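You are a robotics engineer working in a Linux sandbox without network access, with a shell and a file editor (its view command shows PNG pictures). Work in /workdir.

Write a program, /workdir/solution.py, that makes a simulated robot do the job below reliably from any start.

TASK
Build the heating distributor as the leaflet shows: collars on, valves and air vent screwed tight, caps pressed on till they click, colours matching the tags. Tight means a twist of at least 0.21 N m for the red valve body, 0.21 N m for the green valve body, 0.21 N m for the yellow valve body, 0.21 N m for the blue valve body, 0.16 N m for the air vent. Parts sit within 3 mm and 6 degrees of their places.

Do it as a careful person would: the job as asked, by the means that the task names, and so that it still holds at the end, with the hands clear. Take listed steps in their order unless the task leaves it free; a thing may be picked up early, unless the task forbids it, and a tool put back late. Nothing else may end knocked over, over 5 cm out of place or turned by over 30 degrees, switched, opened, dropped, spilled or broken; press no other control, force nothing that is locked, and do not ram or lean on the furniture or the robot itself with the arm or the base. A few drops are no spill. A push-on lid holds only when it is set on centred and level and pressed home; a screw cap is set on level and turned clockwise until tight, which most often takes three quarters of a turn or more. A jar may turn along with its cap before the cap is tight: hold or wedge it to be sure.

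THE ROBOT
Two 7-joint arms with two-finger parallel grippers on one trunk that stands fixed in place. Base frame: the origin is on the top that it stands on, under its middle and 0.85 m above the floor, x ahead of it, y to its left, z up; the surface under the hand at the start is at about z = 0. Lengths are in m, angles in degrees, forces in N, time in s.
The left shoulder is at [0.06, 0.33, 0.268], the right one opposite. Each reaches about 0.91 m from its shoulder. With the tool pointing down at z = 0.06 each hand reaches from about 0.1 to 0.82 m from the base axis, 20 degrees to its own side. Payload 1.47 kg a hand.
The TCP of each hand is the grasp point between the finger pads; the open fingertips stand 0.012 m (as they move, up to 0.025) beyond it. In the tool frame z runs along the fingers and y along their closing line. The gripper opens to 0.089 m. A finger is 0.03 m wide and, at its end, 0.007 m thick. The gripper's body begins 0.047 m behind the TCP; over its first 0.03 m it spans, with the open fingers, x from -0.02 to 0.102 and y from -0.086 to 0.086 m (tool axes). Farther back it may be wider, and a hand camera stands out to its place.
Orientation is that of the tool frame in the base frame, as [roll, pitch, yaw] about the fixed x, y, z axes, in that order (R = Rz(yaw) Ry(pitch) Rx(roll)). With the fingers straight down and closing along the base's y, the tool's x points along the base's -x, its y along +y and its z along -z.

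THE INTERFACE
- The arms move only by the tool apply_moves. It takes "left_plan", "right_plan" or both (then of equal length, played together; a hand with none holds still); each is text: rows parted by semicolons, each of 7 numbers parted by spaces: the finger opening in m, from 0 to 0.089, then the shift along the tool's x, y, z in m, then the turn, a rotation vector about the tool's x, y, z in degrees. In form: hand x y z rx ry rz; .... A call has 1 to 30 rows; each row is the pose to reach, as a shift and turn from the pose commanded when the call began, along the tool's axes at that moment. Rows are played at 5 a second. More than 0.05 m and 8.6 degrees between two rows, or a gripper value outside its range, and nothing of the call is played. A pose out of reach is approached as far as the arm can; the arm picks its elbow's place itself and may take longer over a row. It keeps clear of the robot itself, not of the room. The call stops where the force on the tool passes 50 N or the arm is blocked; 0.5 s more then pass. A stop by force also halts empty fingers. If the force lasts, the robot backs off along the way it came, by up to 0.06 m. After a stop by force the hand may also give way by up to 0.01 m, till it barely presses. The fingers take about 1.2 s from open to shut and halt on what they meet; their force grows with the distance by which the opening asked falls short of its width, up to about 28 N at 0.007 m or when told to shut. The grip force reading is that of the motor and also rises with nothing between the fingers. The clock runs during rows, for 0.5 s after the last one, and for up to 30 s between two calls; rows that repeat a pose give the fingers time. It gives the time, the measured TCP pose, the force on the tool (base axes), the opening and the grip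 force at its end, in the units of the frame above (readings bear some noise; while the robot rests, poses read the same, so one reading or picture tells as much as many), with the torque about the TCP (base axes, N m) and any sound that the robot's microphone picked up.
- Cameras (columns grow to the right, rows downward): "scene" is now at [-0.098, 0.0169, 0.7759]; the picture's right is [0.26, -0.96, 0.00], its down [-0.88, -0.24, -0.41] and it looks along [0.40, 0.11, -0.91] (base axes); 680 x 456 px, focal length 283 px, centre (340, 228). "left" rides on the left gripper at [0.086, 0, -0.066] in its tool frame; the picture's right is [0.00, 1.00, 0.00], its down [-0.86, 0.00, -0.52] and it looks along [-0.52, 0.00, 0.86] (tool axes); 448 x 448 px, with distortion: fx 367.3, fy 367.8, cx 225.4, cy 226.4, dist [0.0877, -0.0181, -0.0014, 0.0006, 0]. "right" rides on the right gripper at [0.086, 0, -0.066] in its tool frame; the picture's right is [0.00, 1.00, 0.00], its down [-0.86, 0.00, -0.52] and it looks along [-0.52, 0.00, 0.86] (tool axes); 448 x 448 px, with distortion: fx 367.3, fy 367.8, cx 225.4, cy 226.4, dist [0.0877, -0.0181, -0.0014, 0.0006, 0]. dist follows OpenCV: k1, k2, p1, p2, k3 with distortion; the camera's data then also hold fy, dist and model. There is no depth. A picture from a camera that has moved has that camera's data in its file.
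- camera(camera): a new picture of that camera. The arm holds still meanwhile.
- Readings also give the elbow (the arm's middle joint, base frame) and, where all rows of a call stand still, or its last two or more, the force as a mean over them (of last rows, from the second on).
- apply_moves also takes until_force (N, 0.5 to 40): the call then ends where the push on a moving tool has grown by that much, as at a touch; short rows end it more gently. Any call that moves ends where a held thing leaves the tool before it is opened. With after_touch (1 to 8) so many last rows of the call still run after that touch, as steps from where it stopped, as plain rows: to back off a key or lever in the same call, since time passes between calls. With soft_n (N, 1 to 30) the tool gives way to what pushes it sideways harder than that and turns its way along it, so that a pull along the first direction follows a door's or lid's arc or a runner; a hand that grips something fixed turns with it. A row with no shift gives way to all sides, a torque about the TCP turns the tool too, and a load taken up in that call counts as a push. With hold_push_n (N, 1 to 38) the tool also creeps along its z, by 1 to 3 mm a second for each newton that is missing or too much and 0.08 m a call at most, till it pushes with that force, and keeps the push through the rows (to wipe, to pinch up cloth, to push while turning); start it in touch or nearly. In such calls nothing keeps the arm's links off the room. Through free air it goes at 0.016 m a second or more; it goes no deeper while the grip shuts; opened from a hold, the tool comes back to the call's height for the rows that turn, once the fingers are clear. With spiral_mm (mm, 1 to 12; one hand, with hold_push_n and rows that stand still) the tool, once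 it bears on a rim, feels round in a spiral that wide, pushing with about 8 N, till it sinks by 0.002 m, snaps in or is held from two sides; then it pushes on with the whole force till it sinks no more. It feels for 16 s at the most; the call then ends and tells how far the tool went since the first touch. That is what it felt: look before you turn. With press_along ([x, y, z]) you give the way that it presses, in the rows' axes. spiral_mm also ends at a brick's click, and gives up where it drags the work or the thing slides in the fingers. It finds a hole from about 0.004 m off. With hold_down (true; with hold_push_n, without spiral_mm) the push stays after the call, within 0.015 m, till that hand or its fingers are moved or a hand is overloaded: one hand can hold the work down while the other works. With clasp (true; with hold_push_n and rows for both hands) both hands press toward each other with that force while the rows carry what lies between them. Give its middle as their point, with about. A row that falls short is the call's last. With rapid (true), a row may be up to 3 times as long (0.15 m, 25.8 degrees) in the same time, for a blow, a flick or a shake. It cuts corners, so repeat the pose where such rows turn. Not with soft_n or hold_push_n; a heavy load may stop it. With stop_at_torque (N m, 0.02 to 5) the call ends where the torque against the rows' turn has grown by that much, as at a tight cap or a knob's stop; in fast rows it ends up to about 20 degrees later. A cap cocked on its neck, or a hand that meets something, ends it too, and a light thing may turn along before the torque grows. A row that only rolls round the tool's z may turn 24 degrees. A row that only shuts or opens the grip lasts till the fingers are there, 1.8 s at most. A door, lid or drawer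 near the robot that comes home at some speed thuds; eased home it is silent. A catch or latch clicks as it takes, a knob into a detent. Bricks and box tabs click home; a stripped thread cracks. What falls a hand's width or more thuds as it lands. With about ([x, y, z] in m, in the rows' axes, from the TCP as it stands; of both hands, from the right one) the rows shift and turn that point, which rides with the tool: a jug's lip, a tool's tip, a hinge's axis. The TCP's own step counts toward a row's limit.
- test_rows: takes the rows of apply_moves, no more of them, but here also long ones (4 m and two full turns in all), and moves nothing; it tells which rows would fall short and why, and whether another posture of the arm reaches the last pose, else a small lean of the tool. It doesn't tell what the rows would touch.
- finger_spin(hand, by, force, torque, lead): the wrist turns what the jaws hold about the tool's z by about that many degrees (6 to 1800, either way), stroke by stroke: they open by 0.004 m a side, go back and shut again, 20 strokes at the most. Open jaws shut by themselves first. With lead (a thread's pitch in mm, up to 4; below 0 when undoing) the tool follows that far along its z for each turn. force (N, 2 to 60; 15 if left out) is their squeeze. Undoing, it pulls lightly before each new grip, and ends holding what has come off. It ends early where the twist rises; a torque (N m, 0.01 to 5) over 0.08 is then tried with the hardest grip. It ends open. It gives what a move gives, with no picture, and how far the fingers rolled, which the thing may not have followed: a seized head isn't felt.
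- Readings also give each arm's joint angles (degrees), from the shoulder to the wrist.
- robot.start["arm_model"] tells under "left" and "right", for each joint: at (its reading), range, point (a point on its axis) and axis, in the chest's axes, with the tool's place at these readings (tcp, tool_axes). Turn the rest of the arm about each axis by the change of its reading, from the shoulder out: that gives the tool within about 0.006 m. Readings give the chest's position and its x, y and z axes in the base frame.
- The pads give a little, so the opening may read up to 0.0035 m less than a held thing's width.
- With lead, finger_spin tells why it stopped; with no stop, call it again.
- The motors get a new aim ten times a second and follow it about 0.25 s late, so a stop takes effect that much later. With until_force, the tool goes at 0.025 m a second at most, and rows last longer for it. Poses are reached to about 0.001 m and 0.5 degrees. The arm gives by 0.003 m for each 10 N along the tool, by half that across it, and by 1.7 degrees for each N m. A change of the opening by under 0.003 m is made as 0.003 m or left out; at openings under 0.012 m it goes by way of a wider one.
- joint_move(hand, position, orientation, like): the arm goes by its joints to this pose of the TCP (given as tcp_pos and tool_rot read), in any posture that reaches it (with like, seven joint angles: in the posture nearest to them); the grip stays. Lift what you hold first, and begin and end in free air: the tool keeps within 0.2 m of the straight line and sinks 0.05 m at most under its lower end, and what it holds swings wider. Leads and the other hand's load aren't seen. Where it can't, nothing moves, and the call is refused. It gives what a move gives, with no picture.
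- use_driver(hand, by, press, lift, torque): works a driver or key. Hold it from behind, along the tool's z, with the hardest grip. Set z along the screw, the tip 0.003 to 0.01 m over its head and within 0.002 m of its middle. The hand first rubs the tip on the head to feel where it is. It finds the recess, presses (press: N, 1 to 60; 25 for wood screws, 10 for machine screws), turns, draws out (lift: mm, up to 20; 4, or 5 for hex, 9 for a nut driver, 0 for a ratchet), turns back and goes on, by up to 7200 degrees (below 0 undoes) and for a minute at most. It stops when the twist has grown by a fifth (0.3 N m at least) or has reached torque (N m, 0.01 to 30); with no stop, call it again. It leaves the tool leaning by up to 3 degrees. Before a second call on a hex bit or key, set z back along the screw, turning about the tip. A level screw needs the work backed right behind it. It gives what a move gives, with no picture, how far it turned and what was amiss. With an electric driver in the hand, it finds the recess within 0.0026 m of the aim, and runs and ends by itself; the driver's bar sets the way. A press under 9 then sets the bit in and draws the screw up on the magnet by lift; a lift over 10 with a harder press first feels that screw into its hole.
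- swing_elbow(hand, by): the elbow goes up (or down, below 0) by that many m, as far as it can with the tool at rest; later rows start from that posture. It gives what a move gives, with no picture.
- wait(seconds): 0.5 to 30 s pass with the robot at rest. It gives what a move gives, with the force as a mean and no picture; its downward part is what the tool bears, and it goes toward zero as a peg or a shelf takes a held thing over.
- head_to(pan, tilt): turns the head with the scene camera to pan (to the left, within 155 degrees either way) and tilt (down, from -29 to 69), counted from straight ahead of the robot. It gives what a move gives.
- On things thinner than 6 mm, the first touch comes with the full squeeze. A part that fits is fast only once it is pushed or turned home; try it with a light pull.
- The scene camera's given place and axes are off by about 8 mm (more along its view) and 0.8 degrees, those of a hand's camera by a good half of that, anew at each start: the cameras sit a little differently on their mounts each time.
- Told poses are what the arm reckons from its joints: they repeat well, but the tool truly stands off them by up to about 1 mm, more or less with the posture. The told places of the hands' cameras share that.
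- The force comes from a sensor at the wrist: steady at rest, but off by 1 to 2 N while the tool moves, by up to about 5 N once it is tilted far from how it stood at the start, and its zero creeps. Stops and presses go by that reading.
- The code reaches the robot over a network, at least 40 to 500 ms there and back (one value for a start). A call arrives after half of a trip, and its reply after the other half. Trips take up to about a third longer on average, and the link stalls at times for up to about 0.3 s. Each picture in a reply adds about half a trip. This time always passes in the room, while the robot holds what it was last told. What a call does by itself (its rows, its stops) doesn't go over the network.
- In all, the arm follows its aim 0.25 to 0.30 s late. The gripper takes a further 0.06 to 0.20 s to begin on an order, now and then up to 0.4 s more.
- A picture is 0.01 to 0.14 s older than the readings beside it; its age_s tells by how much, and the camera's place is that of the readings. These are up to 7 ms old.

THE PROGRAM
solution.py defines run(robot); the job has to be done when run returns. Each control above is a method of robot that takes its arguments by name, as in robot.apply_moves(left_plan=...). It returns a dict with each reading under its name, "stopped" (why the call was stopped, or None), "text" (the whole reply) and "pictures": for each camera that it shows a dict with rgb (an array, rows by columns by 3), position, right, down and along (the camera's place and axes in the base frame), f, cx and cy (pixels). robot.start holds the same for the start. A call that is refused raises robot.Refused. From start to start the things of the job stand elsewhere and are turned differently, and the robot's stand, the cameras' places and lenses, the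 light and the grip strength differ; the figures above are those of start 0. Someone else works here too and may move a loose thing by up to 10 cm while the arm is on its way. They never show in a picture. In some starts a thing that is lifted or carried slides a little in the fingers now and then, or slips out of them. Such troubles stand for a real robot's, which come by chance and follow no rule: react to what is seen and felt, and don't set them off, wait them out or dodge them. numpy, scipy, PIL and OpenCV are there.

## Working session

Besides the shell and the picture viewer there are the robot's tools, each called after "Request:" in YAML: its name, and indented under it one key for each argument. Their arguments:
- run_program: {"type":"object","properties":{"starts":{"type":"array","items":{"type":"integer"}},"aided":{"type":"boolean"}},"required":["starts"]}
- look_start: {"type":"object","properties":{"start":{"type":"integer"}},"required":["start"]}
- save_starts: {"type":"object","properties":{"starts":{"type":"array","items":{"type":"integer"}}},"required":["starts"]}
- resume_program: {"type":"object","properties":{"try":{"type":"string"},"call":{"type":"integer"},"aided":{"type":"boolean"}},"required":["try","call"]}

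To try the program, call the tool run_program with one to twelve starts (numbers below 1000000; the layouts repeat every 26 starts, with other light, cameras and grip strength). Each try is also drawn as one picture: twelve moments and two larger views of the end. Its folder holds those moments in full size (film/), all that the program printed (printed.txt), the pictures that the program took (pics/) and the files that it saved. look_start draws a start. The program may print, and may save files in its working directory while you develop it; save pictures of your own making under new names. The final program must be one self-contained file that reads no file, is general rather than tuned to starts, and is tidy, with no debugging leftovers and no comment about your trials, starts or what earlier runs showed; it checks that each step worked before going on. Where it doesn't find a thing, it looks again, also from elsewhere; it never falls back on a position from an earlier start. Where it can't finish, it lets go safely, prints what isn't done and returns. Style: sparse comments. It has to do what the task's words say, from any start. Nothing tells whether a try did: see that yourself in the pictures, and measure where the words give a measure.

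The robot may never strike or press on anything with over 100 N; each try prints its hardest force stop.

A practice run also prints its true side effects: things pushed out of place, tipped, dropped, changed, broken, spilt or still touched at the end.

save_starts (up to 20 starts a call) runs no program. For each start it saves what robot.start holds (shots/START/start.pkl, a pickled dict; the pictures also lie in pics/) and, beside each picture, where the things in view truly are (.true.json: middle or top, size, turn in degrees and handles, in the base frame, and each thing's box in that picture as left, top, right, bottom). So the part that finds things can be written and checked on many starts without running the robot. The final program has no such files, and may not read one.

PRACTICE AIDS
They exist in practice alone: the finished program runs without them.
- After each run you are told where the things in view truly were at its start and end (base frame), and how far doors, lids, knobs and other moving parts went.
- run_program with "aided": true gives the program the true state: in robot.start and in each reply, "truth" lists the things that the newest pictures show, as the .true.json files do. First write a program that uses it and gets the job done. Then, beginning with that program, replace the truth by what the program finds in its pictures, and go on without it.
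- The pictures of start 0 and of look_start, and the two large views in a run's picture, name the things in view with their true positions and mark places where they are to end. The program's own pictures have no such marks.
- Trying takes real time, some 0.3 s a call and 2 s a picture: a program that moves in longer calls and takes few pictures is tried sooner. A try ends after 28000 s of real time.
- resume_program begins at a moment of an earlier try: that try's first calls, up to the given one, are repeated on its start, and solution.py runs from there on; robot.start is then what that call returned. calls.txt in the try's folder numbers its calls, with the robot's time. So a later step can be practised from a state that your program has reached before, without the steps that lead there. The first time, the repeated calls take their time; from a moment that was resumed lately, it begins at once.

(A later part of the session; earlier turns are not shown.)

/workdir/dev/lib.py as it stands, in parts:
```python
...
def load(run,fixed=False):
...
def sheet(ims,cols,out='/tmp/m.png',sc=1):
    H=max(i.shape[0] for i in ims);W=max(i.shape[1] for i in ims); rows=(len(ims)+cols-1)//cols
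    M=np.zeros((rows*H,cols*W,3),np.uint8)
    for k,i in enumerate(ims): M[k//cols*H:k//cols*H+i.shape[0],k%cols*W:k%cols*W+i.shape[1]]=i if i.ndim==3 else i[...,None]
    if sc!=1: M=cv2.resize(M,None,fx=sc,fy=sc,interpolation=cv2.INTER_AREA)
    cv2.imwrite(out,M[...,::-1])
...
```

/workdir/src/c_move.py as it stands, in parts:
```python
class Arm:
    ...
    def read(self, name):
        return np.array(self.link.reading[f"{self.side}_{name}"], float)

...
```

```bash
cd /workdir && cat dev/lib.py dev/t_find2.py dev/t_find3.py dev/t_find4.py dev/collect.py dev/logged.py; cat tab.py; python3 tab.py | head -70
```

```text
import pickle,glob,sys,time,os
PARTS=[f for f in sorted(glob.glob('/workdir/src/*.py'))]
for _f in PARTS: exec(compile(open(_f).read(),_f,'exec'))
def load(run,fixed=False):
    P=pickle.load(open(f'/workdir/runs/{run}/pics.pkl','rb')); M={c:Mount() for c in ('left','right','scene')}; V=[]
    for p in P:
        v=View(p,M[p['cam']]); v.tag,v.cam,v.truth=p['tag'],p['cam'],p.get('truth') or []
        if p['cam']!='scene':
            tool=Pose(*p['tool']) if 'tool' in p else v.told@Pose(CAMERA_AT,np.array([[0,1,0],[-0.8557,0,-0.5174],CAMERA_ALONG]).T).inverse
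            v.tool=tool; v.block(moved_balls(tool,finger_balls(p.get('opening',0.089))))
        V.append(v)
    if fixed:
        for c,(p,R,m) in pickle.load(open('/workdir/dev/gt.pkl','rb'))[run]['fix'].items(): M[c].fix,M[c].measured=Pose(p,R),m
    return V,M
def truths(V):
    T={}
    for v in V:
        for t in v.truth: T[(t['name'],tuple(t['centre']))]=t
    return list(T.values())
def true_bar(V):
    t=[t for t in truths(V) if 'distributor' in t['name']][0]; return Pose(vec(*t['centre'])*vec(1,1,0),turn(Z,t['yaw']))
def overlay(view,items,sc=2,base=None):
    im=cv2.resize(view.rgb if base is None else base,None,fx=sc,fy=sc,interpolation=cv2.INTER_CUBIC).copy()
    for shape,pose in items:
        loc=view.pose.inverse@pose; pts,st=shape.outline(loc.inverse.p)
        if not len(pts): continue
        uv=view.pixels(loc(pts)); ok=view.shows(uv)
        for u in uv[ok]: cv2.circle(im,tuple(np.round(((u+0.5)*sc-0.5)*16).astype(int).tolist()),12,(255,0,255),-1,cv2.LINE_AA,4)
    return im
def sheet(ims,cols,out='/tmp/m.png',sc=1):
    H=max(i.shape[0] for i in ims);W=max(i.shape[1] for i in ims); rows=(len(ims)+cols-1)//cols
    M=np.zeros((rows*H,cols*W,3),np.uint8)
    for k,i in enumerate(ims): M[k//cols*H:k//cols*H+i.shape[0],k%cols*W:k%cols*W+i.shape[1]]=i if i.ndim==3 else i[...,None]
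    if sc!=1: M=cv2.resize(M,None,fx=sc,fy=sc,interpolation=cv2.INTER_AREA)
    cv2.imwrite(out,M[...,::-1])
RUNS=['010_start0','010_start13']+[f'011_start{s}' for s in (2,3,5,7,9,11,16,20)]
def kind_of(name):
    if 'collar' in name: return COLLAR
    if 'air vent' in name: return VENT
    if 'valve body' in name: return VALVES[name.split()[0]]
    if 'valve cap' in name: return CAPS[name.split()[0]]
def calib(V,M,sel=lambda v:v.tag=='bar'):
    bar=true_bar(V); S=Shape(bar_prisms(COLOURS))
    for cam in ('left','right'):
        vs=[v for v in V if sel(v) and v.cam==cam]
        if len(vs)<3: continue
        place=lambda x:[(v.told@nudge(x[3:])).inverse@Pose(bar.p+(x[0],x[1],0),turn(Z,x[2])@bar.R) for v in vs]
        x=fit(S,vs,place,[.005,.005,2,.004,.004,.008,.4,.4,.4],(8,6,4,3,2,1.5,1,1)); M[cam].fix=nudge(x[3:]); M[cam].measured=True
def crop(view,p,items,r=0.045,size=300):
    uv=view.project(p); k=view.focal[0]/view.pose.inverse(p)[2]; sc=size/(2*r*k)
    A=np.array([[sc,0,size/2-sc*uv[0]],[0,sc,size/2-sc*uv[1]]]); im=cv2.warpAffine(view.rgb,A,(size,size),flags=cv2.INTER_CUBIC)
    for shape,pose in items:
        loc=view.pose.inverse@pose; pts,st=shape.outline(loc.inverse.p)
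        if len(pts):
            for u in view.pixels(loc(pts)): cv2.circle(im,tuple(np.round((A@np.r_[u,1])*16).astype(int).tolist()),12,(255,0,255),-1,cv2.LINE_AA,4)
    return im
exec(open('/workdir/dev/lib.py').read())
GT=pickle.load(open('/workdir/dev/gt.pkl','rb')); S=Shape(bar_prisms(COLOURS)); KINDS=[COLLAR,VENT,*VALVES.values(),*CAPS.values()]; K={k.name:k for k in KINDS}
rows=[]; ims=[]
for r in RUNS:
    V,M=load(r,True); sw=[v for v in V if v.tag=='sweep']; b=true_bar(V); trays=[p for q,p in find_trays(sw)[:2]]
    floor=lambda p: TRAY_FLOOR if any((np.abs(t.inverse(p)[:2])<TRAY_HALF).all() for t in trays) else 0
    G=[Part(K[n],Pose(p,R)) for n,p,R,s in GT[r]['parts']]; t0=time.time()
    ymin=min(t.p[1] for t in trays)-0.155
    for v in V:
        if v.cam=='scene' or not v.mount.measured: continue
        F=find_parts(v,KINDS,floor,[b(p.corners) for p in S.solid]); F=[f for f in F if f.middle[1]>ymin]
        for f in F:
            g=[g for g in G if g.kind is f.kind and np.linalg.norm(g.middle-f.middle)<0.006 and angle_between(g.pose.axis,f.pose.axis)<15]
            near=any(flat_distance(g.middle,f.middle)<0.025 for g in G)
            if r=='011_start11' and f.kind.name=='yellow valve': continue
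            rows.append((f.kind.sort,'T' if g else 'N' if near else 'F',f.merit,*f.info,flat_distance(g[0].middle,f.middle) if g else 0,r,V.index(v),f.kind.name,f.pose.p,f.pose.R))
        for g in G:
            c,m=stencil(g.kind.shape.solid,g.pose,v.project) if np.abs(v.project(g.middle)-224).max()<230 else (None,None)
            if m is None or v.pose.inverse(g.middle)[2]>0.52: continue
            m=sum(m.values())
            if (window(np.float32(v.free),c,m.shape[::-1])*m).sum()/m.sum()>0.97 and not any(f.kind is g.kind and np.linalg.norm(g.middle-f.middle)<0.006 and angle_between(g.pose.axis,f.pose.axis)<15 for f in F):
                print('MISS',r,V.index(v),g.kind.name); ims.append(crop(v,g.middle,[(f.kind.shape,f.pose) for f in F if f.kind is g.kind],size=200))
    print(r,round((time.time()-t0)/len(V),2),'s/view')
pickle.dump(rows,open('/tmp/rows.pkl','wb'))
import pickle,numpy as np
from scipy.optimize import minimize
rows=[x for x in pickle.load(open('/tmp/rows.pkl','rb')) if x[3]>0.9]
names='seen paint edge col L clutter area tip'.split()
for sort in ('collar','valve','cap','air vent'):
    R=[x for x in rows if x[0]==sort]; A=np.array([x[3:11] for x in R]); y=np.array([x[1]=='T' for x in R])
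    idx=[2,7,1,3,5] if sort=='valve' else [2,7,1,5]; F=np.c_[A[:,idx],np.ones(len(A))]; sg=2*y-1
    w=minimize(lambda w:np.logaddexp(0,-sg*(F@w)).sum()+0.02*(w[:-1]**2).sum(),np.zeros(F.shape[1])).x; s=F@w
    print(sort,dict(zip([names[i] for i in idx]+['1'],w.round(1))),'T',np.sort(s[y])[:6].round(1),np.median(s[y]).round(1),'F',np.sort(s[~y])[::-1][:8].round(1))
    for up in (1,0):
      for c in 'TN':
        a=np.array([x[3:11] for x in R if x[1]==c and (x[-1][2,2]>0.5)==up and (c=='T' or x[5]>0.5)])
        if len(a): print('    ','up ' if up else 'lie',c,len(a),' '.join(f"{n} {np.percentile(a[:,i],(0,10,50,90,100)).round(2)}" for i,n in enumerate(names) if n in('edge','tip')))
exec(open('/workdir/dev/lib.py').read())
K={k.name:k for k in [COLLAR,VENT,*VALVES.values(),*CAPS.values()]}
rows=[x for x in pickle.load(open('/tmp/rows.pkl','rb')) if x[3]>0.9]
def merit(x):
    seen,paint,edge,col,L,cl,area,tip=x[3:11]
    return edge+0.7*tip+0.35*paint
cache={}
def show(x):
    r,i,n,p,R=x[-5:]
    if r not in cache: cache[r]=load(r,True)[0]
    f=Part(K[n],Pose(p,R)); im=crop(cache[r][i],f.middle,[(f.kind.shape,f.pose)],size=190)
    cv2.putText(im,f'{x[1]} e{x[5]:.2f} t{x[10]:.2f} p{x[4]:.2f}',(2,12),0,0.42,(255,255,0),1); return im
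ims=[]
for sort in ('air vent','valve'):
    R=[x for x in rows if x[0]==sort]
    best={}
    for x in R:
        if x[1]=='T': best[x[-5:-2]]=max(best.get(x[-5:-2],x),x,key=merit)
    ims+=[show(x) for x in sorted(best.values(),key=merit)[:8]]+[show(x) for x in sorted([x for x in R if x[1]!='T'],key=merit)[::-1][:8]]
sheet(ims,8)
import pickle, time
def run(robot):
    link=Link(robot); L,R=Arm(link,'left'),Arm(link,'right'); L.other,R.other=R,L
    room=[box((-1,-2,-0.1),(1,2,0)),box((0.42,-2,0),(1,2,0.1)),box((0.47,-2,0),(1,2,0.27)),cylinder(0.06,0,0.85,Pose((-0.02,0,0)))]
    leaf=[box((0.15,-1.2,0),(0.45,-0.2,0.275))]
    pics=[]
    def shot(a,tag):
        r=link.call('camera',camera=a.side); p=dict(r['pictures'][a.side]); p.update(tag=tag,cam=a.side,truth=r.get('truth'),tool=(a.pose.p,a.pose.R),q=a.read('joint angles')); pics.append(p)
    def go(a,pose,S):
        t=time.process_time()
        try:
            ps=a.postures([pose],S); a.travel(pose,ps,S); return True
        except Trouble as e: print('TROUBLE',e); return False
    def park(a,S):
        s=np.sign(a.chain.shoulder[1]); go(a,Pose((0.2,s*0.58,0.38),tool_axes(s*50)),S)
    S=room+leaf
    park(L,S)
    for y in (-0.2,-0.5):
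        if go(R,look_pose(vec(0.26,y,0),0.44,0,88),S): shot(R,'sweep')
    park(R,S)
    for y in (0.7,0.4,0.1):
        if go(L,look_pose(vec(0.26,y,0),0.44,0,88),S): shot(L,'sweep')
    bar=[t for t in robot.start['truth'] if 'distributor' in t['name']][0]; c=vec(*bar['centre'])
    S=room+[box((0.15,-1.2,0),(0.45,c[1]-0.36,0.275)),box((-.17,-.07,0),(.17,.07,.13),Pose(c*vec(1,1,0),turn(Z,bar['yaw'])))]
    for a in (L,R):
        if flat_distance(c,a.chain.shoulder)>0.7: continue
        h0=bearing(c-a.chain.shoulder)
        for dh,d,dip in ((0,0.3,85),(-75,0.25,75),(-40,0.2,58),(10,0.2,60),(60,0.22,62),(100,0.25,80)):
            if go(a,look_pose(c,d,h0+dh*np.sign(a.chain.shoulder[1]),dip),S): shot(a,'bar')
        park(a,S)
    link.call('head_to',pan=0,tilt=62); r=link.call('camera',camera='scene'); p=dict(r['pictures']['scene']); p.update(tag='scene',cam='scene',truth=r.get('truth')); pics.append(p)
    pickle.dump(pics,open('pics.pkl','wb'))
_call = Link.call
def _logged(self, name, **a):
    before = {k: v for k, v in self.reading.items() if 'joint' in k}
    try:
        r = _call(self, name, **a)
    except Trouble as e:
        open('log.txt', 'a').write(f'## {name} {a}\nREFUSED {e}\n'); raise
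    show = {k: (np.round(v, 3).tolist() if isinstance(v, list) else v) for k, v in a.items()}
    open('log.txt', 'a').write(f'## {name} {show}\n' + (r['text'] if name != 'camera' else '') + '\n')
    return r
Link.call = _logged
import json,pickle,glob
for s in range(26):
    th={}
    L=[]
    for c in ['scene','left','right']:
        for t in json.load(open(f'shots/{s}/pics/000_{c}.true.json'))['things']:
            k=(t['name'],tuple(t['centre']))
            th[k]=t
    d=pickle.load(open(f'shots/{s}/start.pkl','rb'))
    print('---',s,d['left_tcp_pos'],d['right_tcp_pos'],d['head pan, tilt'],d['chest position'], d['pictures']['scene']['f'], d['pictures']['left']['f'])
    print('  '+'; '.join(f"{t['name'].replace('valve ','').replace('seal ','').replace('distributor ','')} {t['centre']} y{t.get('yaw')} t{t.get('tilt')}" for t in th.values() if 'yaw' in t))
--- 0 [0.1621, 0.7172, 0.321] [0.5245, -0.0771, 0.3422] [15.2, 65.6] [-0.0001, -0.0002, 0.2679] 283.3 367.3
  bar [0.233, 0.108, 0.044] y-160.0 t0; collar [0.289, 0.531, 0.009] y-1.0 t0; collar [0.202, 0.518, 0.009] y-36.0 t0; collar [0.322, 0.443, 0.009] y179.0 t0; collar [0.257, 0.365, 0.009] y5.0 t0; red body [0.28, 0.473, 0.018] y-5.0 t92; red cap [0.34, -0.233, 0.017] y133.0 t0; green body [0.292, 0.592, 0.018] y85.0 t92; green cap [0.243, -0.149, 0.017] y-142.0 t0; yellow body [0.311, 0.389, 0.028] y-91.0 t0; yellow cap [0.351, -0.112, 0.017] y166.0 t0; blue cap [0.344, -0.331, 0.017] y173.0 t0; air vent [0.305, -0.175, 0.019] y176.0 t90
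--- 1 [0.3404, 0.1936, 0.3534] [0.3742, -0.1168, 0.37] [10.6, 64.3] [-0.0002, -0.0001, 0.268] 292.1 367.3
  bar [0.262, 0.067, 0.044] y48.0 t0; collar [0.235, 0.526, 0.009] y-73.0 t0; collar [0.248, 0.449, 0.009] y-77.0 t0; collar [0.269, 0.347, 0.009] y73.0 t0; collar [0.24, 0.299, 0.009] y-91.0 t0; red body [0.338, 0.393, 0.018] y68.0 t92; red cap [0.223, -0.263, 0.017] y109.0 t0; green body [0.323, 0.499, 0.028] y-91.0 t0; green cap [0.337, -0.334, 0.017] y-151.0 t0; yellow body [0.32, 0.298, 0.028] y-91.0 t0; yellow cap [0.287, -0.187, 0.017] y87.0 t0; blue body [0.33, 0.447, 0.018] y111.0 t92; blue cap [0.29, -0.379, 0.017] y-99.0 t0; air vent [0.231, -0.175, 0.019] y-4.0 t90
--- 2 [0.3873, -0.0566, 0.3027] [0.0681, -0.7305, 0.3568] [-13.0, 61.6] [0.0002, -0.0001, 0.2681] 259.3 367.3
  bar [0.295, -0.17, 0.044] y-92.0 t0; collar [0.222, 0.309, 0.009] y10.0 t0; collar [0.243, 0.225, 0.009] y-93.0 t0; collar [0.337, 0.169, 0.009] y16.0 t0; collar [0.204, 0.071, 0.009] y52.0 t0; red body [0.334, 0.223, 0.018] y179.0 t92; red cap [0.223, -0.371, 0.017] y21.0 t0; green body [0.327, 0.288, 0.028] y-93.0 t0; green cap [0.334, -0.439, 0.017] y135.0 t0; yellow body [0.341, 0.105, 0.018] y53.0 t92; yellow cap [0.303, -0.565, 0.017] y143.0 t0; blue body [0.26, 0.086, 0.018] y110.0 t92; blue cap [0.231, -0.567, 0.017] y178.0 t0; air vent [0.315, -0.5, 0.019] y107.0 t90; noodle pot [0.58, -0.135, 0.151] y-90.0 t0
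--- 3 [0.3644, 0.2858, 0.3432] [0.4462, -0.1227, 0.2892] [11.8, 64.7] [-0.0001, 0.0, 0.2681] 339.4 367.3
  bar [0.262, 0.03, 0.044] y13.0 t0; collar [0.255, 0.448, 0.009] y32.0 t0; collar [0.234, 0.353, 0.009] y-89.0 t0; collar [0.277, 0.291, 0.009] y-132.0 t0; red body [0.301, 0.343, 0.018] y-78.0 t92; red cap [0.351, -0.205, 0.017] y-63.0 t0; green body [0.348, 0.463, 0.018] y30.0 t90; green cap [0.244, -0.298, 0.017] y-73.0 t0; yellow body [0.335, 0.3, 0.028] y-85.0 t0; yellow cap [0.235, -0.243, 0.017] y77.0 t0; blue body [0.273, 0.509, 0.018] y-8.0 t92; blue cap [0.295, -0.194, 0.017] y121.0 t0; air vent [0.294, -0.374, 0.019] y119.0 t90
--- 4 [0.402, 0.2301, 0.3082] [0.4435, -0.1328, 0.2753] [10.1, 65.5] [-0.0001, 0.0001, 0.268] 260.3 367.3
  bar [0.237, 0.043, 0.044] y62.0 t0; collar [0.264, 0.448, 0.009] y-179.0 t0; collar [0.235, 0.34, 0.009] y170.0 t0; collar [0.247, 0.291, 0.009] y-89.0 t0; red body [0.325, 0.36, 0.028] y-89.0 t0; red cap [0.225, -0.397, 0.017] y-149.0 t0; green body [0.275, 0.505, 0.018] y40.0 t92; green cap [0.348, -0.185, 0.017] y133.0 t0; yellow body [0.319, 0.294, 0.018] y-38.0 t92; yellow cap [0.301, -0.272, 0.017] y-28.0 t0; blue body [0.219, 0.423, 0.018] y42.0 t92; blue cap [0.237, -0.176, 0.017] y29.0 t0; air vent [0.303, -0.328, 0.019] y82.0 t90
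--- 5 [0.3936, 0.2434, 0.3572] [0.374, -0.1156, 0.3778] [4.4, 66.4] [-0.0001, 0.0, 0.268] 325.2 367.3
  bar [0.224, 0.055, 0.044] y128.0 t0; collar [0.231, 0.494, 0.009] y-157.0 t0; collar [0.256, 0.438, 0.009] y-90.0 t0; collar [0.287, 0.353, 0.009] y87.0 t0; collar [0.256, 0.304, 0.009] y-90.0 t0; red body [0.335, 0.389, 0.018] y-85.0 t92; red cap [0.278, -0.321, 0.017] y-1.0 t0; green body [0.364, 0.516, 0.018] y-103.0 t92; green cap [0.265, -0.442, 0.017] y-171.0 t0; yellow body [0.336, 0.304, 0.028] y-90.0 t0; yellow cap [0.231, -0.392, 0.017] y56.0 t0; blue body [0.336, 0.438, 0.028] y-90.0 t0; blue cap [0.327, -0.189, 0.017] y120.0 t0; air vent [0.359, -0.336, 0.019] y124.0 t90
--- 6 [0.3621, 0.1502, 0.3161] [0.3637, -0.1456, 0.3834] [2.3, 64.7] [-0.0001, -0.0, 0.268] 296.5 367.3
  bar [0.226, 0.045, 0.044] y44.0 t0; collar [0.257, 0.518, 0.009] y-116.0 t0; collar [0.256, 0.438, 0.009] y-90.0 t0; collar [0.241, 0.34, 0.009] y128.0 t0; collar [0.253, 0.284, 0.009] y-154.0 t0; red body [0.32, 0.345, 0.018] y-14.0 t92; red cap [0.285, -0.4, 0.017] y-3.0 t0; green body [0.357, 0.52, 0.018] y-62.0 t92; green cap [0.225, -0.17, 0.017] y-64.0 t0; yellow body [0.322, 0.287, 0.018] y146.0 t92; yellow cap [0.334, -0.324, 0.017] y-75.0 t0; blue body [0.325, 0.415, 0.018] y-111.0 t92; blue cap [0.334, -0.384, 0.017] y150.0 t0; air vent [0.237, -0.248, 0.019] y-9.0 t90; noodle pot [0.58, 0.065, 0.151] y-90.0 t0
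--- 7 [0.3073, 0.2425, 0.3845] [0.3894, -0.0407, 0.3223] [2.7, 65.1] [0.0001, 0.0001, 0.2679] 268.7 367.3
  bar [0.248, 0.022, 0.044] y-32.0 t0; collar [0.241, 0.482, 0.009] y7.0 t0; collar [0.251, 0.434, 0.009] y-91.0 t0; collar [0.25, 0.367, 0.009] y-91.0 t0; collar [0.249, 0.3, 0.009] y-91.0 t0; red body [0.327, 0.354, 0.018] y135.0 t92; red cap [0.285, -0.183, 0.017] y-116.0 t0; green body [0.344, 0.399, 0.018] y-106.0 t92; green cap [0.27, -0.259, 0.017] y-143.0 t0; yellow body [0.25, 0.526, 0.018] y86.0 t90; yellow cap [0.205, -0.245, 0.017] y-25.0 t0; blue body [0.297, 0.407, 0.018] y90.0 t92; blue cap [0.29, -0.393, 0.017] y20.0 t0; air vent [0.293, -0.341, 0.019] y108.0 t90; noodle pot [0.58, 0.065, 0.151] y-90.0 t0
--- 8 [0.4305, 0.247, 0.2806] [0.3587, -0.1571, 0.3676] [8.6, 68.8] [0.0, -0.0, 0.268] 319.7 367.3
  bar [0.206, 0.032, 0.044] y88.0 t0; collar [0.267, 0.475, 0.009] y123.0 t0; collar [0.221, 0.413, 0.009] y77.0 t0; collar [0.229, 0.346, 0.009] y-95.0 t0; collar [0.249, 0.29, 0.009] y-91.0 t0; red body [0.331, 0.355, 0.028] y-91.0 t0; red cap [0.241, -0.416, 0.017] y152.0 t0; green body [0.334, 0.489, 0.028] y-91.0 t0; green cap [0.338, -0.382, 0.017] y-110.0 t0; yellow body [0.33, 0.269, 0.018] y108.0 t93; yellow cap [0.314, -0.308, 0.017] y2.0 t0; blue body [0.298, 0.416, 0.018] y153.0 t92; blue cap [0.24, -0.18, 0.017] y142.0 t0; air vent [0.319, -0.214, 0.019] y-154.0 t90; noodle pot [0.58, 0.065, 0.151] y-90.0 t0
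--- 9 [0.3798, 0.0937, 0.3212] [0.3466, -0.1813, 0.3676] [-7.2, 65.3] [-0.0, 0.0002, 0.268] 271.7 367.3
  bar [0.239, -0.02, 0.044] y111.0 t0; collar [0.216, 0.449, 0.009] y-107.0 t0; collar [0.246, 0.371, 0.009] y-87.0 t0; collar [0.249, 0.304, 0.009] y-87.0 t0; collar [0.281, 0.213, 0.009] y-80.0 t0; red body [0.329, 0.308, 0.028] y-87.0 t0; red cap [0.225, -0.357, 0.017] y116.0 t0; green body [0.323, 0.442, 0.028] y-87.0 t0; green cap [0.276, -0.489, 0.017] y-67.0 t0; yellow body [0.363, 0.258, 0.018] y-50.0 t91; yellow cap [0.33, -0.278, 0.017] y-2.0 t0; blue body [0.326, 0.375, 0.028] y-87.0 t0; blue cap [0.352, -0.433, 0.017] y81.0 t0; air vent [0.338, -0.376, 0.019] y-167.0 t90; noodle pot [0.58, 0.015, 0.151] y-90.0 t0
--- 10 [0.1193, 0.7263, 0.2762] [0.4627, -0.0235, 0.2974] [18.7, 65.2] [0.0001, -0.0002, 0.2681] 257.0 367.3
  bar [0.234, 0.121, 0.044] y167.0 t0; collar [0.214, 0.594, 0.009] y-83.0 t0; collar [0.222, 0.528, 0.009] y-83.0 t0; red body [0.34, 0.492, 0.018] y5.0 t90; red cap [0.226, -0.211, 0.017] y-36.0 t0; green body [0.293, 0.604, 0.028] y-83.0 t0; green cap [0.306, -0.332, 0.017] y-148.0 t0; yellow body [0.287, 0.391, 0.018] y-111.0 t92; yellow cap [0.362, -0.112, 0.017] y-177.0 t0; blue body [0.272, 0.528, 0.018] y142.0 t92; blue cap [0.355, -0.278, 0.017] y101.0 t0; air vent [0.276, -0.15, 0.019] y0.0 t90; noodle pot [0.58, 0.165, 0.151] y-90.0 t0
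--- 11 [0.385, 0.0723, 0.3788] [0.3807, -0.2625, 0.3588] [-8.3, 64.5] [0.0, 0.0001, 0.2679] 278.8 367.3
  bar [0.27, -0.02, 0.044] y-50.0 t0; collar [0.267, 0.428, 0.009] y72.0 t0; collar [0.256, 0.338, 0.009] y-90.0 t0; collar [0.259, 0.29, 0.009] y21.0 t0; collar [0.227, 0.194, 0.009] y121.0 t0; red body [0.336, 0.271, 0.028] y-90.0 t0; red cap [0.368, -0.515, 0.017] y69.0 t0; green body [0.336, 0.405, 0.028] y-90.0 t0; green cap [0.271, -0.46, 0.017] y132.0 t0; yellow body [0.361, 0.226, 0.018] y158.0 t93; yellow cap [0.345, -0.451, 0.017] y-32.0 t0; blue body [0.336, 0.338, 0.028] y-90.0 t0; blue cap [0.279, -0.4, 0.017] y96.0 t0; air vent [0.333, -0.321, 0.019] y-81.0 t90
--- 12 [0.3935, 0.3611, 0.3076] [0.4629, -0.0056, 0.3697] [3.0, 63.6] [-0.0001, 0.0001, 0.2679] 256.0 367.3
  bar [0.271, 0.075, 0.044] y-1.0 t0; collar [0.381, 0.51, 0.01] y2.0 t0; collar [0.225, 0.455, 0.009] y-87.0 t0; collar [0.234, 0.296, 0.009] y-114.0 t0; red body [0.361, 0.447, 0.018] y31.0 t92; red cap [0.318, -0.309, 0.017] y133.0 t0; green body [0.309, 0.497, 0.018] y-133.0 t92; green cap [0.256, -0.394, 0.017] y90.0 t0; yellow body [0.286, 0.352, 0.018] y-135.0 t92; yellow cap [0.204, -0.28, 0.017] y-77.0 t0; blue body [0.272, 0.43, 0.018] y-118.0 t92; blue cap [0.256, -0.193, 0.017] y-132.0 t0; air vent [0.213, -0.337, 0.019] y123.0 t90; noodle pot [0.58, 0.065, 0.151] y-90.0 t0
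--- 13 [0.069, 0.7305, 0.3283] [0.4627, 0.0051, 0.3714] [41.1, 56.3] [0.0, 0.0001, 0.2682] 319.9 367.3
  bar [0.323, 0.349, 0.044] y-79.0 t0; collar [0.22, 0.824, 0.009] y52.0 t0; collar [0.238, 0.724, 0.009] y-148.0 t0; collar [0.216, 0.664, 0.009] y-139.0 t0; collar [0.218, 0.612, 0.009] y-96.0 t0; red body [0.318, 0.675, 0.018] y-36.0 t92; red cap [0.227, 0.128, 0.017] y167.0 t0; green body [0.32, 0.803, 0.028] y-96.0 t0; green cap [0.326, -0.009, 0.017] y-134.0 t0; yellow body [0.297, 0.603, 0.028] y-96.0 t0; yellow cap [0.271, 0.081, 0.017] y-2.0 t0; blue body [0.312, 0.737, 0.028] y-96.0 t0; blue cap [0.269, -0.102, 0.017] y12.0 t0; air vent [0.321, 0.102, 0.019] y-82.0 t90
--- 14 [0.4413, 0.1389, 0.2941] [0.369, -0.2794, 0.3217] [-4.1, 66.9] [0.0, -0.0, 0.268] 321.9 367.3
  bar [0.217, -0.041, 0.044] y61.0 t0; collar [0.262, 0.399, 0.009] y-90.0 t0; collar [0.258, 0.244, 0.009] y80.0 t0; collar [0.204, 0.281, 0.009] y29.0 t0; collar [0.252, 0.171, 0.009] y-47.0 t0; red body [0.343, 0.24, 0.018] y-86.0 t91; red cap [0.243, -0.368, 0.017] y33.0 t0; green body [0.336, 0.374, 0.018] y-129.0 t92; green cap [0.23, -0.516, 0.017] y-24.0 t0; yellow body [0.212, 0.39, 0.018] y73.0 t92; yellow cap [0.29, -0.295, 0.017] y-111.0 t0; blue body [0.314, 0.328, 0.028] y-93.0 t0; blue cap [0.32, -0.449, 0.017] y-23.0 t0; air vent [0.296, -0.391, 0.019] y-92.0 t90; noodle pot [0.58, -0.035, 0.151] y-90.0 t0
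--- 15 [0.4625, 0.0048, 0.299] [0.3633, -0.2861, 0.3623] [-10.6, 65.1] [0.0002, -0.0, 0.2679] 312.8 367.3
  bar [0.25, -0.058, 0.044] y-23.0 t0; collar [0.253, 0.381, 0.009] y-20.0 t0; collar [0.232, 0.319, 0.009] y7.0 t0; collar [0.219, 0.253, 0.009] y45.0 t0; collar [0.268, 0.182, 0.009] y14.0 t0; red body [0.325, 0.277, 0.018] y-56.0 t92; green body [0.334, 0.398, 0.028] y-91.0 t0; green cap [0.282, -0.516, 0.017] y-155.0 t0; yellow body [0.329, 0.197, 0.028] y-91.0 t0; yellow cap [0.352, -0.445, 0.017] y51.0 t0; blue body [0.352, 0.346, 0.018] y-106.0 t92; blue cap [0.298, -0.292, 0.017] y-57.0 t0; air vent [0.228, -0.285, 0.019] y69.0 t90; noodle pot [0.58, -0.035, 0.151] y-90.0 t0; camping stove [0.58, -0.085, 0.054] y-90.0 t0
--- 16 [0.3692, 0.2787, 0.3214] [0.3905, -0.0313, 0.3002] [7.8, 61.7] [0.0001, -0.0, 0.2681] 316.4 367.3
  bar [0.255, 0.066, 0.044] y163.0 t0; collar [0.248, 0.527, 0.009] y-101.0 t0; collar [0.228, 0.382, 0.009] y-65.0 t0; collar [0.21, 0.329, 0.009] y-101.0 t0; red body [0.301, 0.38, 0.028] y-101.0 t0; red cap [0.213, -0.276, 0.017] y-80.0 t0; green body [0.344, 0.49, 0.018] y119.0 t92; green cap [0.272, -0.28, 0.017] y91.0 t0; yellow body [0.308, 0.305, 0.018] y-79.0 t92; yellow cap [0.337, -0.296, 0.017] y42.0 t0; blue body [0.286, 0.464, 0.018] y143.0 t92; blue cap [0.311, -0.197, 0.017] y-102.0 t0; air vent [0.251, -0.134, 0.019] y-88.0 t90; noodle pot [0.58, 0.115, 0.151] y-90.0 t0
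--- 17 [0.4518, 0.4394, 0.2834] [0.4622, -0.0222, 0.3492] [10.7, 61.0] [0.0, 0.0, 0.2681] 285.5 367.3
  bar [0.232, 0.116, 0.044] y-3.0 t0; collar [0.279, 0.356, 0.009] y168.0 t0; collar [0.218, 0.324, 0.009] y35.0 t0; red body [0.329, 0.414, 0.028] y-91.0 t0; red cap [0.324, -0.216, 0.017] y-25.0 t0; green body [0.318, 0.535, 0.018] y9.0 t92; green cap [0.294, -0.324, 0.017] y-59.0 t0; yellow body [0.359, 0.33, 0.018] y-20.0 t90; yellow cap [0.215, -0.18, 0.017] y-15.0 t0; blue body [0.326, 0.457, 0.018] y87.0 t92; blue cap [0.313, -0.16, 0.017] y49.0 t0; air vent [0.323, -0.277, 0.019] y169.0 t90
--- 18 [0.3439, 0.1872, 0.3471] [0.3765, -0.107, 0.3118] [1.7, 63.8] [-0.0002, -0.0001, 0.268] 295.3 367.3
  bar [0.258, 0.04, 0.044] y-33.0 t0; collar [0.266, 0.511, 0.009] y-102.0 t0; collar [0.309, 0.32, 0.009] y-129.0 t0; collar [0.226, 0.393, 0.009] y174.0 t0; collar [0.235, 0.318, 0.009] y83.0 t0; red body [0.336, 0.371, 0.028] y-90.0 t0; red cap [0.27, -0.324, 0.017] y4.0 t0; green body [0.352, 0.489, 0.018] y29.0 t92; green cap [0.216, -0.356, 0.017] y167.0 t0; yellow body [0.366, 0.307, 0.018] y-95.0 t92; yellow cap [0.323, -0.358, 0.017] y101.0 t0; blue body [0.322, 0.425, 0.018] y-105.0 t92; blue cap [0.311, -0.21, 0.017] y128.0 t0; air vent [0.215, -0.209, 0.019] y-48.0 t90
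--- 19 [0.0883, 0.7299, 0.3217] [0.4622, -0.0209, 0.3555] [19.4, 65.4] [0.0, -0.0001, 0.2678] 289.3 367.3
  bar [0.211, 0.107, 0.044] y-177.0 t0; collar [0.258, 0.607, 0.009] y-56.0 t0; collar [0.269, 0.528, 0.009] y127.0 t0; collar [0.214, 0.495, 0.009] y-155.0 t0; red body [0.356, 0.46, 0.018] y37.0 t90; red cap [0.227, -0.257, 0.017] y73.0 t0; green body [0.273, 0.466, 0.018] y169.0 t92; green cap [0.308, -0.232, 0.017] y14.0 t0; yellow body [0.348, 0.386, 0.018] y-81.0 t90; yellow cap [0.227, -0.117, 0.017] y139.0 t0; blue body [0.317, 0.606, 0.018] y143.0 t92; blue cap [0.337, -0.097, 0.017] y-152.0 t0; air vent [0.208, -0.171, 0.019] y-24.0 t90
--- 20 [0.3893, -0.0405, 0.3214] [0.0688, -0.7305, 0.364] [-16.5, 62.6] [-0.0, -0.0001, 0.268] 256.4 367.3
  bar [0.238, -0.153, 0.044] y-101.0 t0; collar [0.224, 0.303, 0.009] y82.0 t0; collar [0.277, 0.254, 0.009] y132.0 t0; collar [0.224, 0.173, 0.009] y124.0 t0; collar [0.247, 0.105, 0.009] y-91.0 t0; red body [0.305, 0.154, 0.018] y56.0 t92; red cap [0.215, -0.467, 0.017] y-173.0 t0; green body [0.337, 0.324, 0.018] y78.0 t92; green cap [0.341, -0.377, 0.017] y-124.0 t0; yellow body [0.353, 0.123, 0.018] y57.0 t92; yellow cap [0.268, -0.558, 0.017] y-105.0 t0; blue body [0.36, 0.227, 0.018] y-3.0 t90; blue cap [0.319, -0.451, 0.017] y-82.0 t0; air vent [0.34, -0.526, 0.019] y170.0 t90; noodle pot [0.58, -0.135, 0.151] y-90.0 t0
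--- 21 [0.4343, 0.1598, 0.3008] [0.3783, -0.2672, 0.3534] [1.9, 61.0] [-0.0, 0.0001, 0.268] 351.5 367.3
  bar [0.277, -0.036, 0.044] y73.0 t0; collar [0.223, 0.429, 0.009] y-159.0 t0; collar [0.262, 0.306, 0.009] y40.0 t0; collar [0.214, 0.253, 0.009] y-91.0 t0; collar [0.267, 0.178, 0.009] y-103.0 t0; red body [0.322, 0.271, 0.028] y-89.0 t0; red cap [0.321, -0.372, 0.017] y175.0 t0; green body [0.335, 0.4, 0.018] y0.0 t92; green cap [0.259, -0.466, 0.017] y-83.0 t0; yellow body [0.323, 0.204, 0.028] y-89.0 t0; yellow cap [0.256, -0.405, 0.017] y153.0 t0; blue body [0.341, 0.346, 0.018] y169.0 t92; blue cap [0.312, -0.277, 0.017] y78.0 t0; air vent [0.326, -0.45, 0.019] y158.0 t90
--- 22 [0.3634, 0.1473, 0.3148] [0.3591, -0.1566, 0.3617] [3.8, 65.0] [-0.0002, 0.0001, 0.2681] 321.9 367.3
  bar [0.251, 0.062, 0.044] y-34.0 t0; collar [0.214, 0.435, 0.009] y-65.0 t0; collar [0.28, 0.412, 0.009] y-116.0 t0; collar [0.218, 0.352, 0.009] y159.0 t0; collar [0.285, 0.265, 0.009] y-81.0 t0; red body [0.329, 0.36, 0.028] y-86.0 t0; red cap [0.316, -0.263, 0.017] y-115.0 t0; green body [0.318, 0.476, 0.018] y-21.0 t92; green cap [0.315, -0.205, 0.017] y13.0 t0; yellow body [0.334, 0.293, 0.028] y-86.0 t0; yellow cap [0.255, -0.313, 0.017] y-180.0 t0; blue body [0.355, 0.426, 0.018] y23.0 t90; blue cap [0.308, -0.373, 0.017] y-127.0 t0; air vent [0.226, -0.368, 0.019] y16.0 t90; noodle pot [0.58, 0.065, 0.151] y-90.0 t0
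--- 23 [0.3869, 0.0629, 0.3] [0.3515, -0.3013, 0.3645] [-8.6, 65.9] [-0.0, 0.0002, 0.2681] 322.5 367.3
  bar [0.242, -0.016, 0.044] y-19.0 t0; collar [0.26, 0.405, 0.009] y-59.0 t0; collar [0.251, 0.319, 0.009] y-89.0 t0; collar [0.253, 0.269, 0.009] y-75.0 t0; collar [0.225, 0.199, 0.009] y-56.0 t0; red body [0.341, 0.265, 0.018] y-19.0 t92; red cap [0.25, -0.399, 0.017] y-134.0 t0; green body [0.298, 0.168, 0.018] y169.0 t92; green cap [0.28, -0.513, 0.017] y40.0 t0; yellow body [0.347, 0.167, 0.018] y-87.0 t90; yellow cap [0.243, -0.28, 0.017] y25.0 t0; blue body [0.312, 0.353, 0.018] y109.0 t92; blue cap [0.213, -0.459, 0.017] y-152.0 t0; air vent [0.313, -0.41, 0.019] y-175.0 t90; noodle pot [0.58, -0.035, 0.151] y-90.0 t0
--- 24 [0.4092, 0.2162, 0.2954] [0.3744, -0.1117, 0.331] [9.7, 64.4] [-0.0, -0.0, 0.268] 299.3 367.3
  bar [0.267, 0.044, 0.044] y131.0 t0; collar [0.237, 0.532, 0.009] y-59.0 t0; collar [0.224, 0.428, 0.009] y133.0 t0; collar [0.238, 0.373, 0.009] y-95.0 t0; collar [0.232, 0.306, 0.009] y-95.0 t0; red body [0.317, 0.366, 0.028] y-95.0 t0; red cap [0.292, -0.328, 0.017] y138.0 t0; green body [0.297, 0.516, 0.018] y175.0 t92; green cap [0.286, -0.219, 0.017] y24.0 t0; yellow body [0.341, 0.273, 0.018] y-76.0 t90; yellow cap [0.207, -0.187, 0.017] y73.0 t0; blue body [0.34, 0.475, 0.018] y0.0 t92; blue cap [0.236, -0.359, 0.017] y-146.0 t0; air vent [0.239, -0.256, 0.019] y-43.0 t90; noodle pot [0.58, 0.065, 0.151] y-90.0 t0
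--- 25 [0.1592, 0.7179, 0.369] [0.4623, -0.0203, 0.3492] [15.7, 62.9] [-0.0001, 0.0001, 0.268] 272.6 367.3
  bar [0.352, 0.1, 0.044] y-92.0 t0; collar [0.217, 0.56, 0.009] y169.0 t0; collar [0.211, 0.479, 0.009] y-38.0 t0; collar [0.222, 0.348, 0.009] y-7.0 t0; red body [0.32, 0.424, 0.028] y-92.0 t0; red cap [0.297, -0.311, 0.017] y-172.0 t0; green body [0.32, 0.583, 0.018] y154.0 t92; green cap [0.228, -0.33, 0.017] y-6.0 t0; yellow body [0.293, 0.35, 0.018] y-117.0 t92; yellow cap [0.352, -0.324, 0.017] y30.0 t0; blue body [0.35, 0.489, 0.018] y-146.0 t92; blue cap [0.305, -0.151, 0.017] y141.0 t0; air vent [0.296, -0.258, 0.019] y170.0 t90; noodle pot [0.58, 0.115, 0.151] y-90.0 t0
```

View /workdir/start0/pics/000_scene.png

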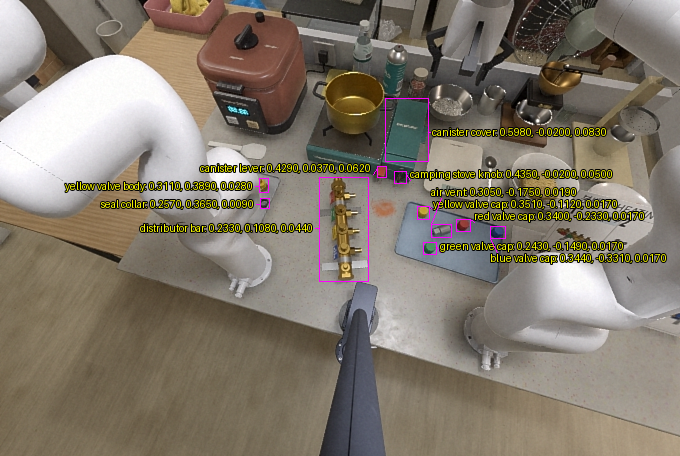

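```bash
cd /workdir && cat > /tmp/a.py <<'E'
exec(open('/workdir/dev/lib.py').read())
V,M=load('011_start7',True)
sheet([v.rgb for v in V if v.tag=='sweep']+[V[6].rgb],3)
E
python3 /tmp/a.py; ls runs/007_start1/pics runs/008_start1/pics; cat dev/mont.py; cat dev/base.py | head -60
```

```text
runs/007_start1/pics:
000_left.json
000_left.png
000_right.json
000_right.png
000_scene.json
000_scene.png
023_left.json
023_left.png
026_left.json
026_left.png
031_left.json
031_left.png
032_right.json
032_right.png
035_left.json
035_left.png
036_right.json
036_right.png
039_right.json
039_right.png
043_left.json
043_left.png
051_left.json
051_left.png
052_right.json
052_right.png
054_left.json
054_left.png
055_right.json
055_right.png
058_right.json
058_right.png
061_right.json
061_right.png
064_right.json
064_right.png
066_left.json
066_left.png
067_right.json
067_right.png

runs/008_start1/pics:
059_right.json
059_right.png
103_left.json
103_left.png
109_left.json
109_left.png
115_left.json
115_left.png
117_right.json
117_right.png
119_left.json
119_left.png
120_right.json
120_right.png
129_right.json
129_right.png
132_left.json
132_left.png
133_right.json
133_right.png
import sys,cv2,numpy as np
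# mont.py out cols scale files...
out,cols,sc=sys.argv[1],int(sys.argv[2]),float(sys.argv[3])
ims=[]
for f in sys.argv[4:]:
    im=cv2.resize(cv2.imread(f),None,fx=sc,fy=sc,interpolation=cv2.INTER_CUBIC if sc>1 else cv2.INTER_AREA)
    cv2.putText(im,f.split('/')[-1][:-4],(3,12),0,0.45,(0,255,255),1)
    ims.append(im)
H=max(i.shape[0] for i in ims);W=max(i.shape[1] for i in ims)
rows=(len(ims)+cols-1)//cols
M=np.zeros((rows*H,cols*W,3),np.uint8)
for k,i in enumerate(ims): M[k//cols*H:k//cols*H+i.shape[0],k%cols*W:k%cols*W+i.shape[1]]=i
cv2.imwrite(out,M)
import numpy as np, cv2, json, pickle
from scipy.spatial.transform import Rotation as Rot

def rpy2R(r): return Rot.from_euler('xyz', r, degrees=True).as_matrix()
def R2rpy(R): return [float(v) for v in Rot.from_matrix(R).as_euler('xyz', degrees=True)]
def Rz(a): return Rot.from_euler('z', a, degrees=True).as_matrix()
def Ry(a): return Rot.from_euler('y', a, degrees=True).as_matrix()
def Rx(a): return Rot.from_euler('x', a, degrees=True).as_matrix()
DOWN = np.diag([-1., 1., -1.])
CAM_P = np.array([0.086, 0, -0.066])
CAM_Z = np.array([-0.5174, 0, 0.8557])
def look_pose(target, dist, az, el):
    """camera at dist from target; az = heading of view, el = depression"""
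    R = Rz(az) @ Ry(el - 58.85) @ DOWN
    c = np.array(target) - dist * (R @ CAM_Z)
    return c - R @ CAM_P, R
def brief(r):
    return {k: v for k, v in r.items() if k not in ('pictures', 'arm_model', 'text')}

def skew(v): return np.array([[0,-v[2],v[1]],[v[2],0,-v[0]],[-v[1],v[0],0.]])
def rotv(v): return Rot.from_rotvec(v).as_matrix()
class Kin:
    def __init__(s, m, chest):
        s.q0=np.array(m['at']); s.lim=np.array(m['range']); s.pt=np.array(m['point'])+chest
        s.ax=np.array(m['axis']); s.ax/=np.linalg.norm(s.ax,axis=1)[:,None]
        s.p0=np.array(m['tcp'])+chest; s.R0=Rot.from_matrix(np.array(m['tool_axes']).T).as_matrix()
        s.K=[skew(a) for a in s.ax]; s.K2=[k@k for k in s.K]
    def fk(s,q):
        R=np.eye(3); t=np.zeros(3); P=[];A=[]
        for i,a in enumerate(np.radians(q-s.q0)):
            P.append(R@s.pt[i]+t); A.append(R@s.ax[i])
            R=R@(np.eye(3)+np.sin(a)*s.K[i]+(1-np.cos(a))*s.K2[i]); t=P[-1]-R@s.pt[i]
        return R@s.p0+t, R@s.R0, np.array(P), np.array(A)
    def ik(s,p,R,q,n=60):
        q=np.array(q,float)
        for _ in range(n):
            p1,R1,P,A=s.fk(q)
            e=np.r_[p-p1,0.3*Rot.from_matrix(R@R1.T).as_rotvec()]
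            if np.linalg.norm(e)<3e-4: return q
            J=np.vstack([np.cross(A,p1-P).T,0.3*A.T])
            d=np.degrees(J.T@np.linalg.solve(J@J.T+1e-4*np.eye(6),e))
            q=np.clip(q+d*min(1,20/np.abs(d).max()),s.lim[:,0]+3,s.lim[:,1]-3)
        return None

class Rig:
    def __init__(s,robot):
        s.robot=robot; s.r=robot.start; s.n=0; s.pics=[]
    def pose(s,h): return np.array(s.r[h+'_tcp_pos']), rpy2R(s.r[h+'_tool_rot'])
    def say(s,h,tag):
        r=s.r
        extra=[l for l in r['text'].split('\n') if not l.startswith(('left_','right_','chest','head','clock'))]
        print(tag,'t',r['clock'],r[h+'_tcp_pos'],r[h+'_tool_rot'],'F',r[h+'_contact_force'],'T',r[h+'_ft_torque'],'o',r[h+'_opening'],r[h+'_grasp_force'],[e for e in [x[:150] for x in extra] if 'joints allow' not in e and 'stops so far' not in e])
    def jm(s,h,p,R,like=None,tag='jm'):
        kw={} if like is None else dict(like=[float(v) for v in like])
        try:
            s.r=s.robot.joint_move(hand=h,position=[float(v) for v in p],orientation=R2rpy(R),**kw); s.say(h,tag); return True
        except s.robot.Refused as e:
            print('REF',e); return False
    def shot(s,c,tag=''):
        r=s.robot.camera(camera=c); p=dict(r['pictures'][c]); p['tag']=tag; p['cam']=c; p['truth']=r.get('truth'); p['r']=brief(s.r)
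```

View /tmp/m.png

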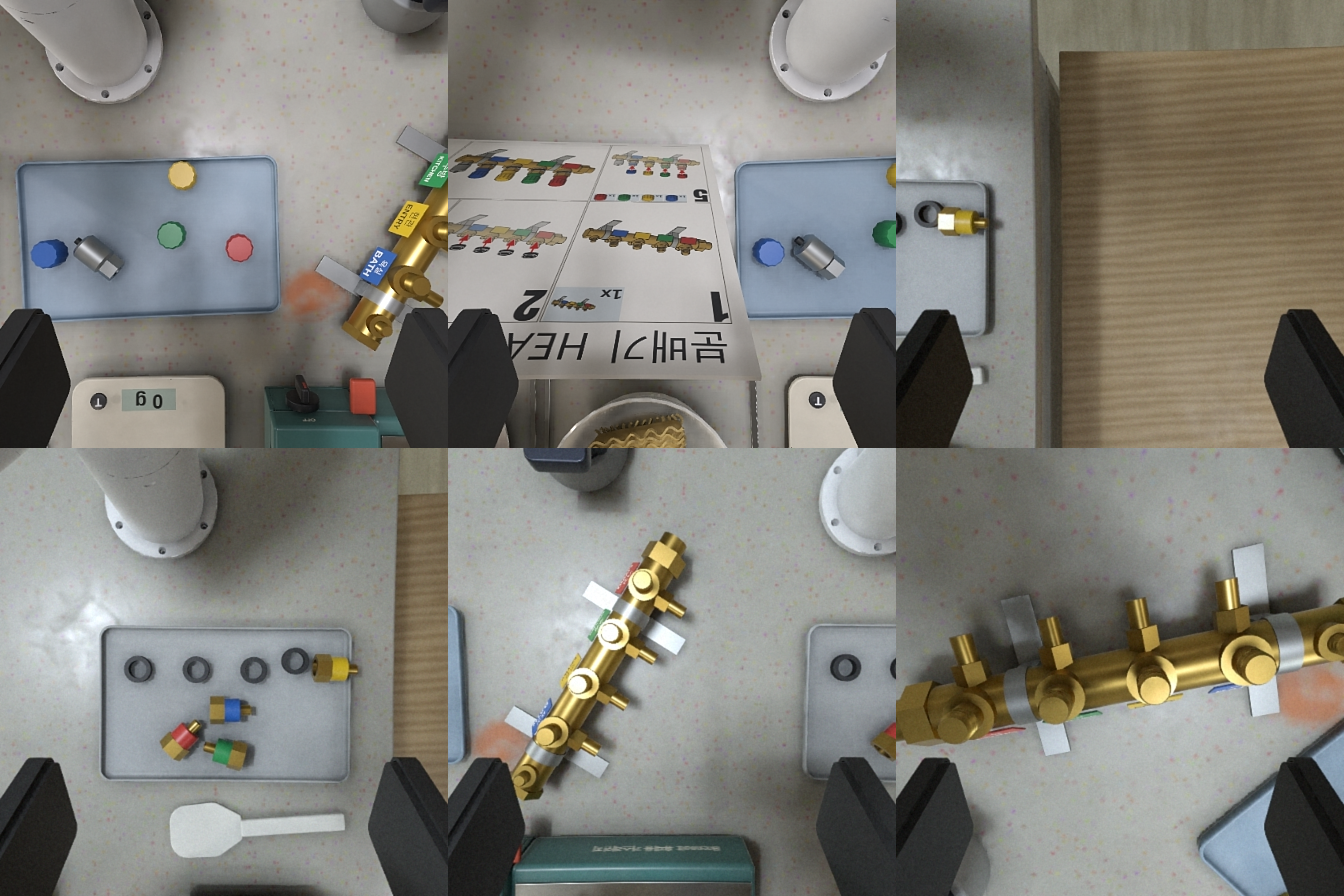

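```bash
cd /workdir && python3 dev/mont.py /tmp/m.png 3 1 runs/007_start1/pics/0{26,31,35,51,54,66}_left.png runs/008_start1/pics/{103,115,119}_left.png
```

```text
(no output)
```

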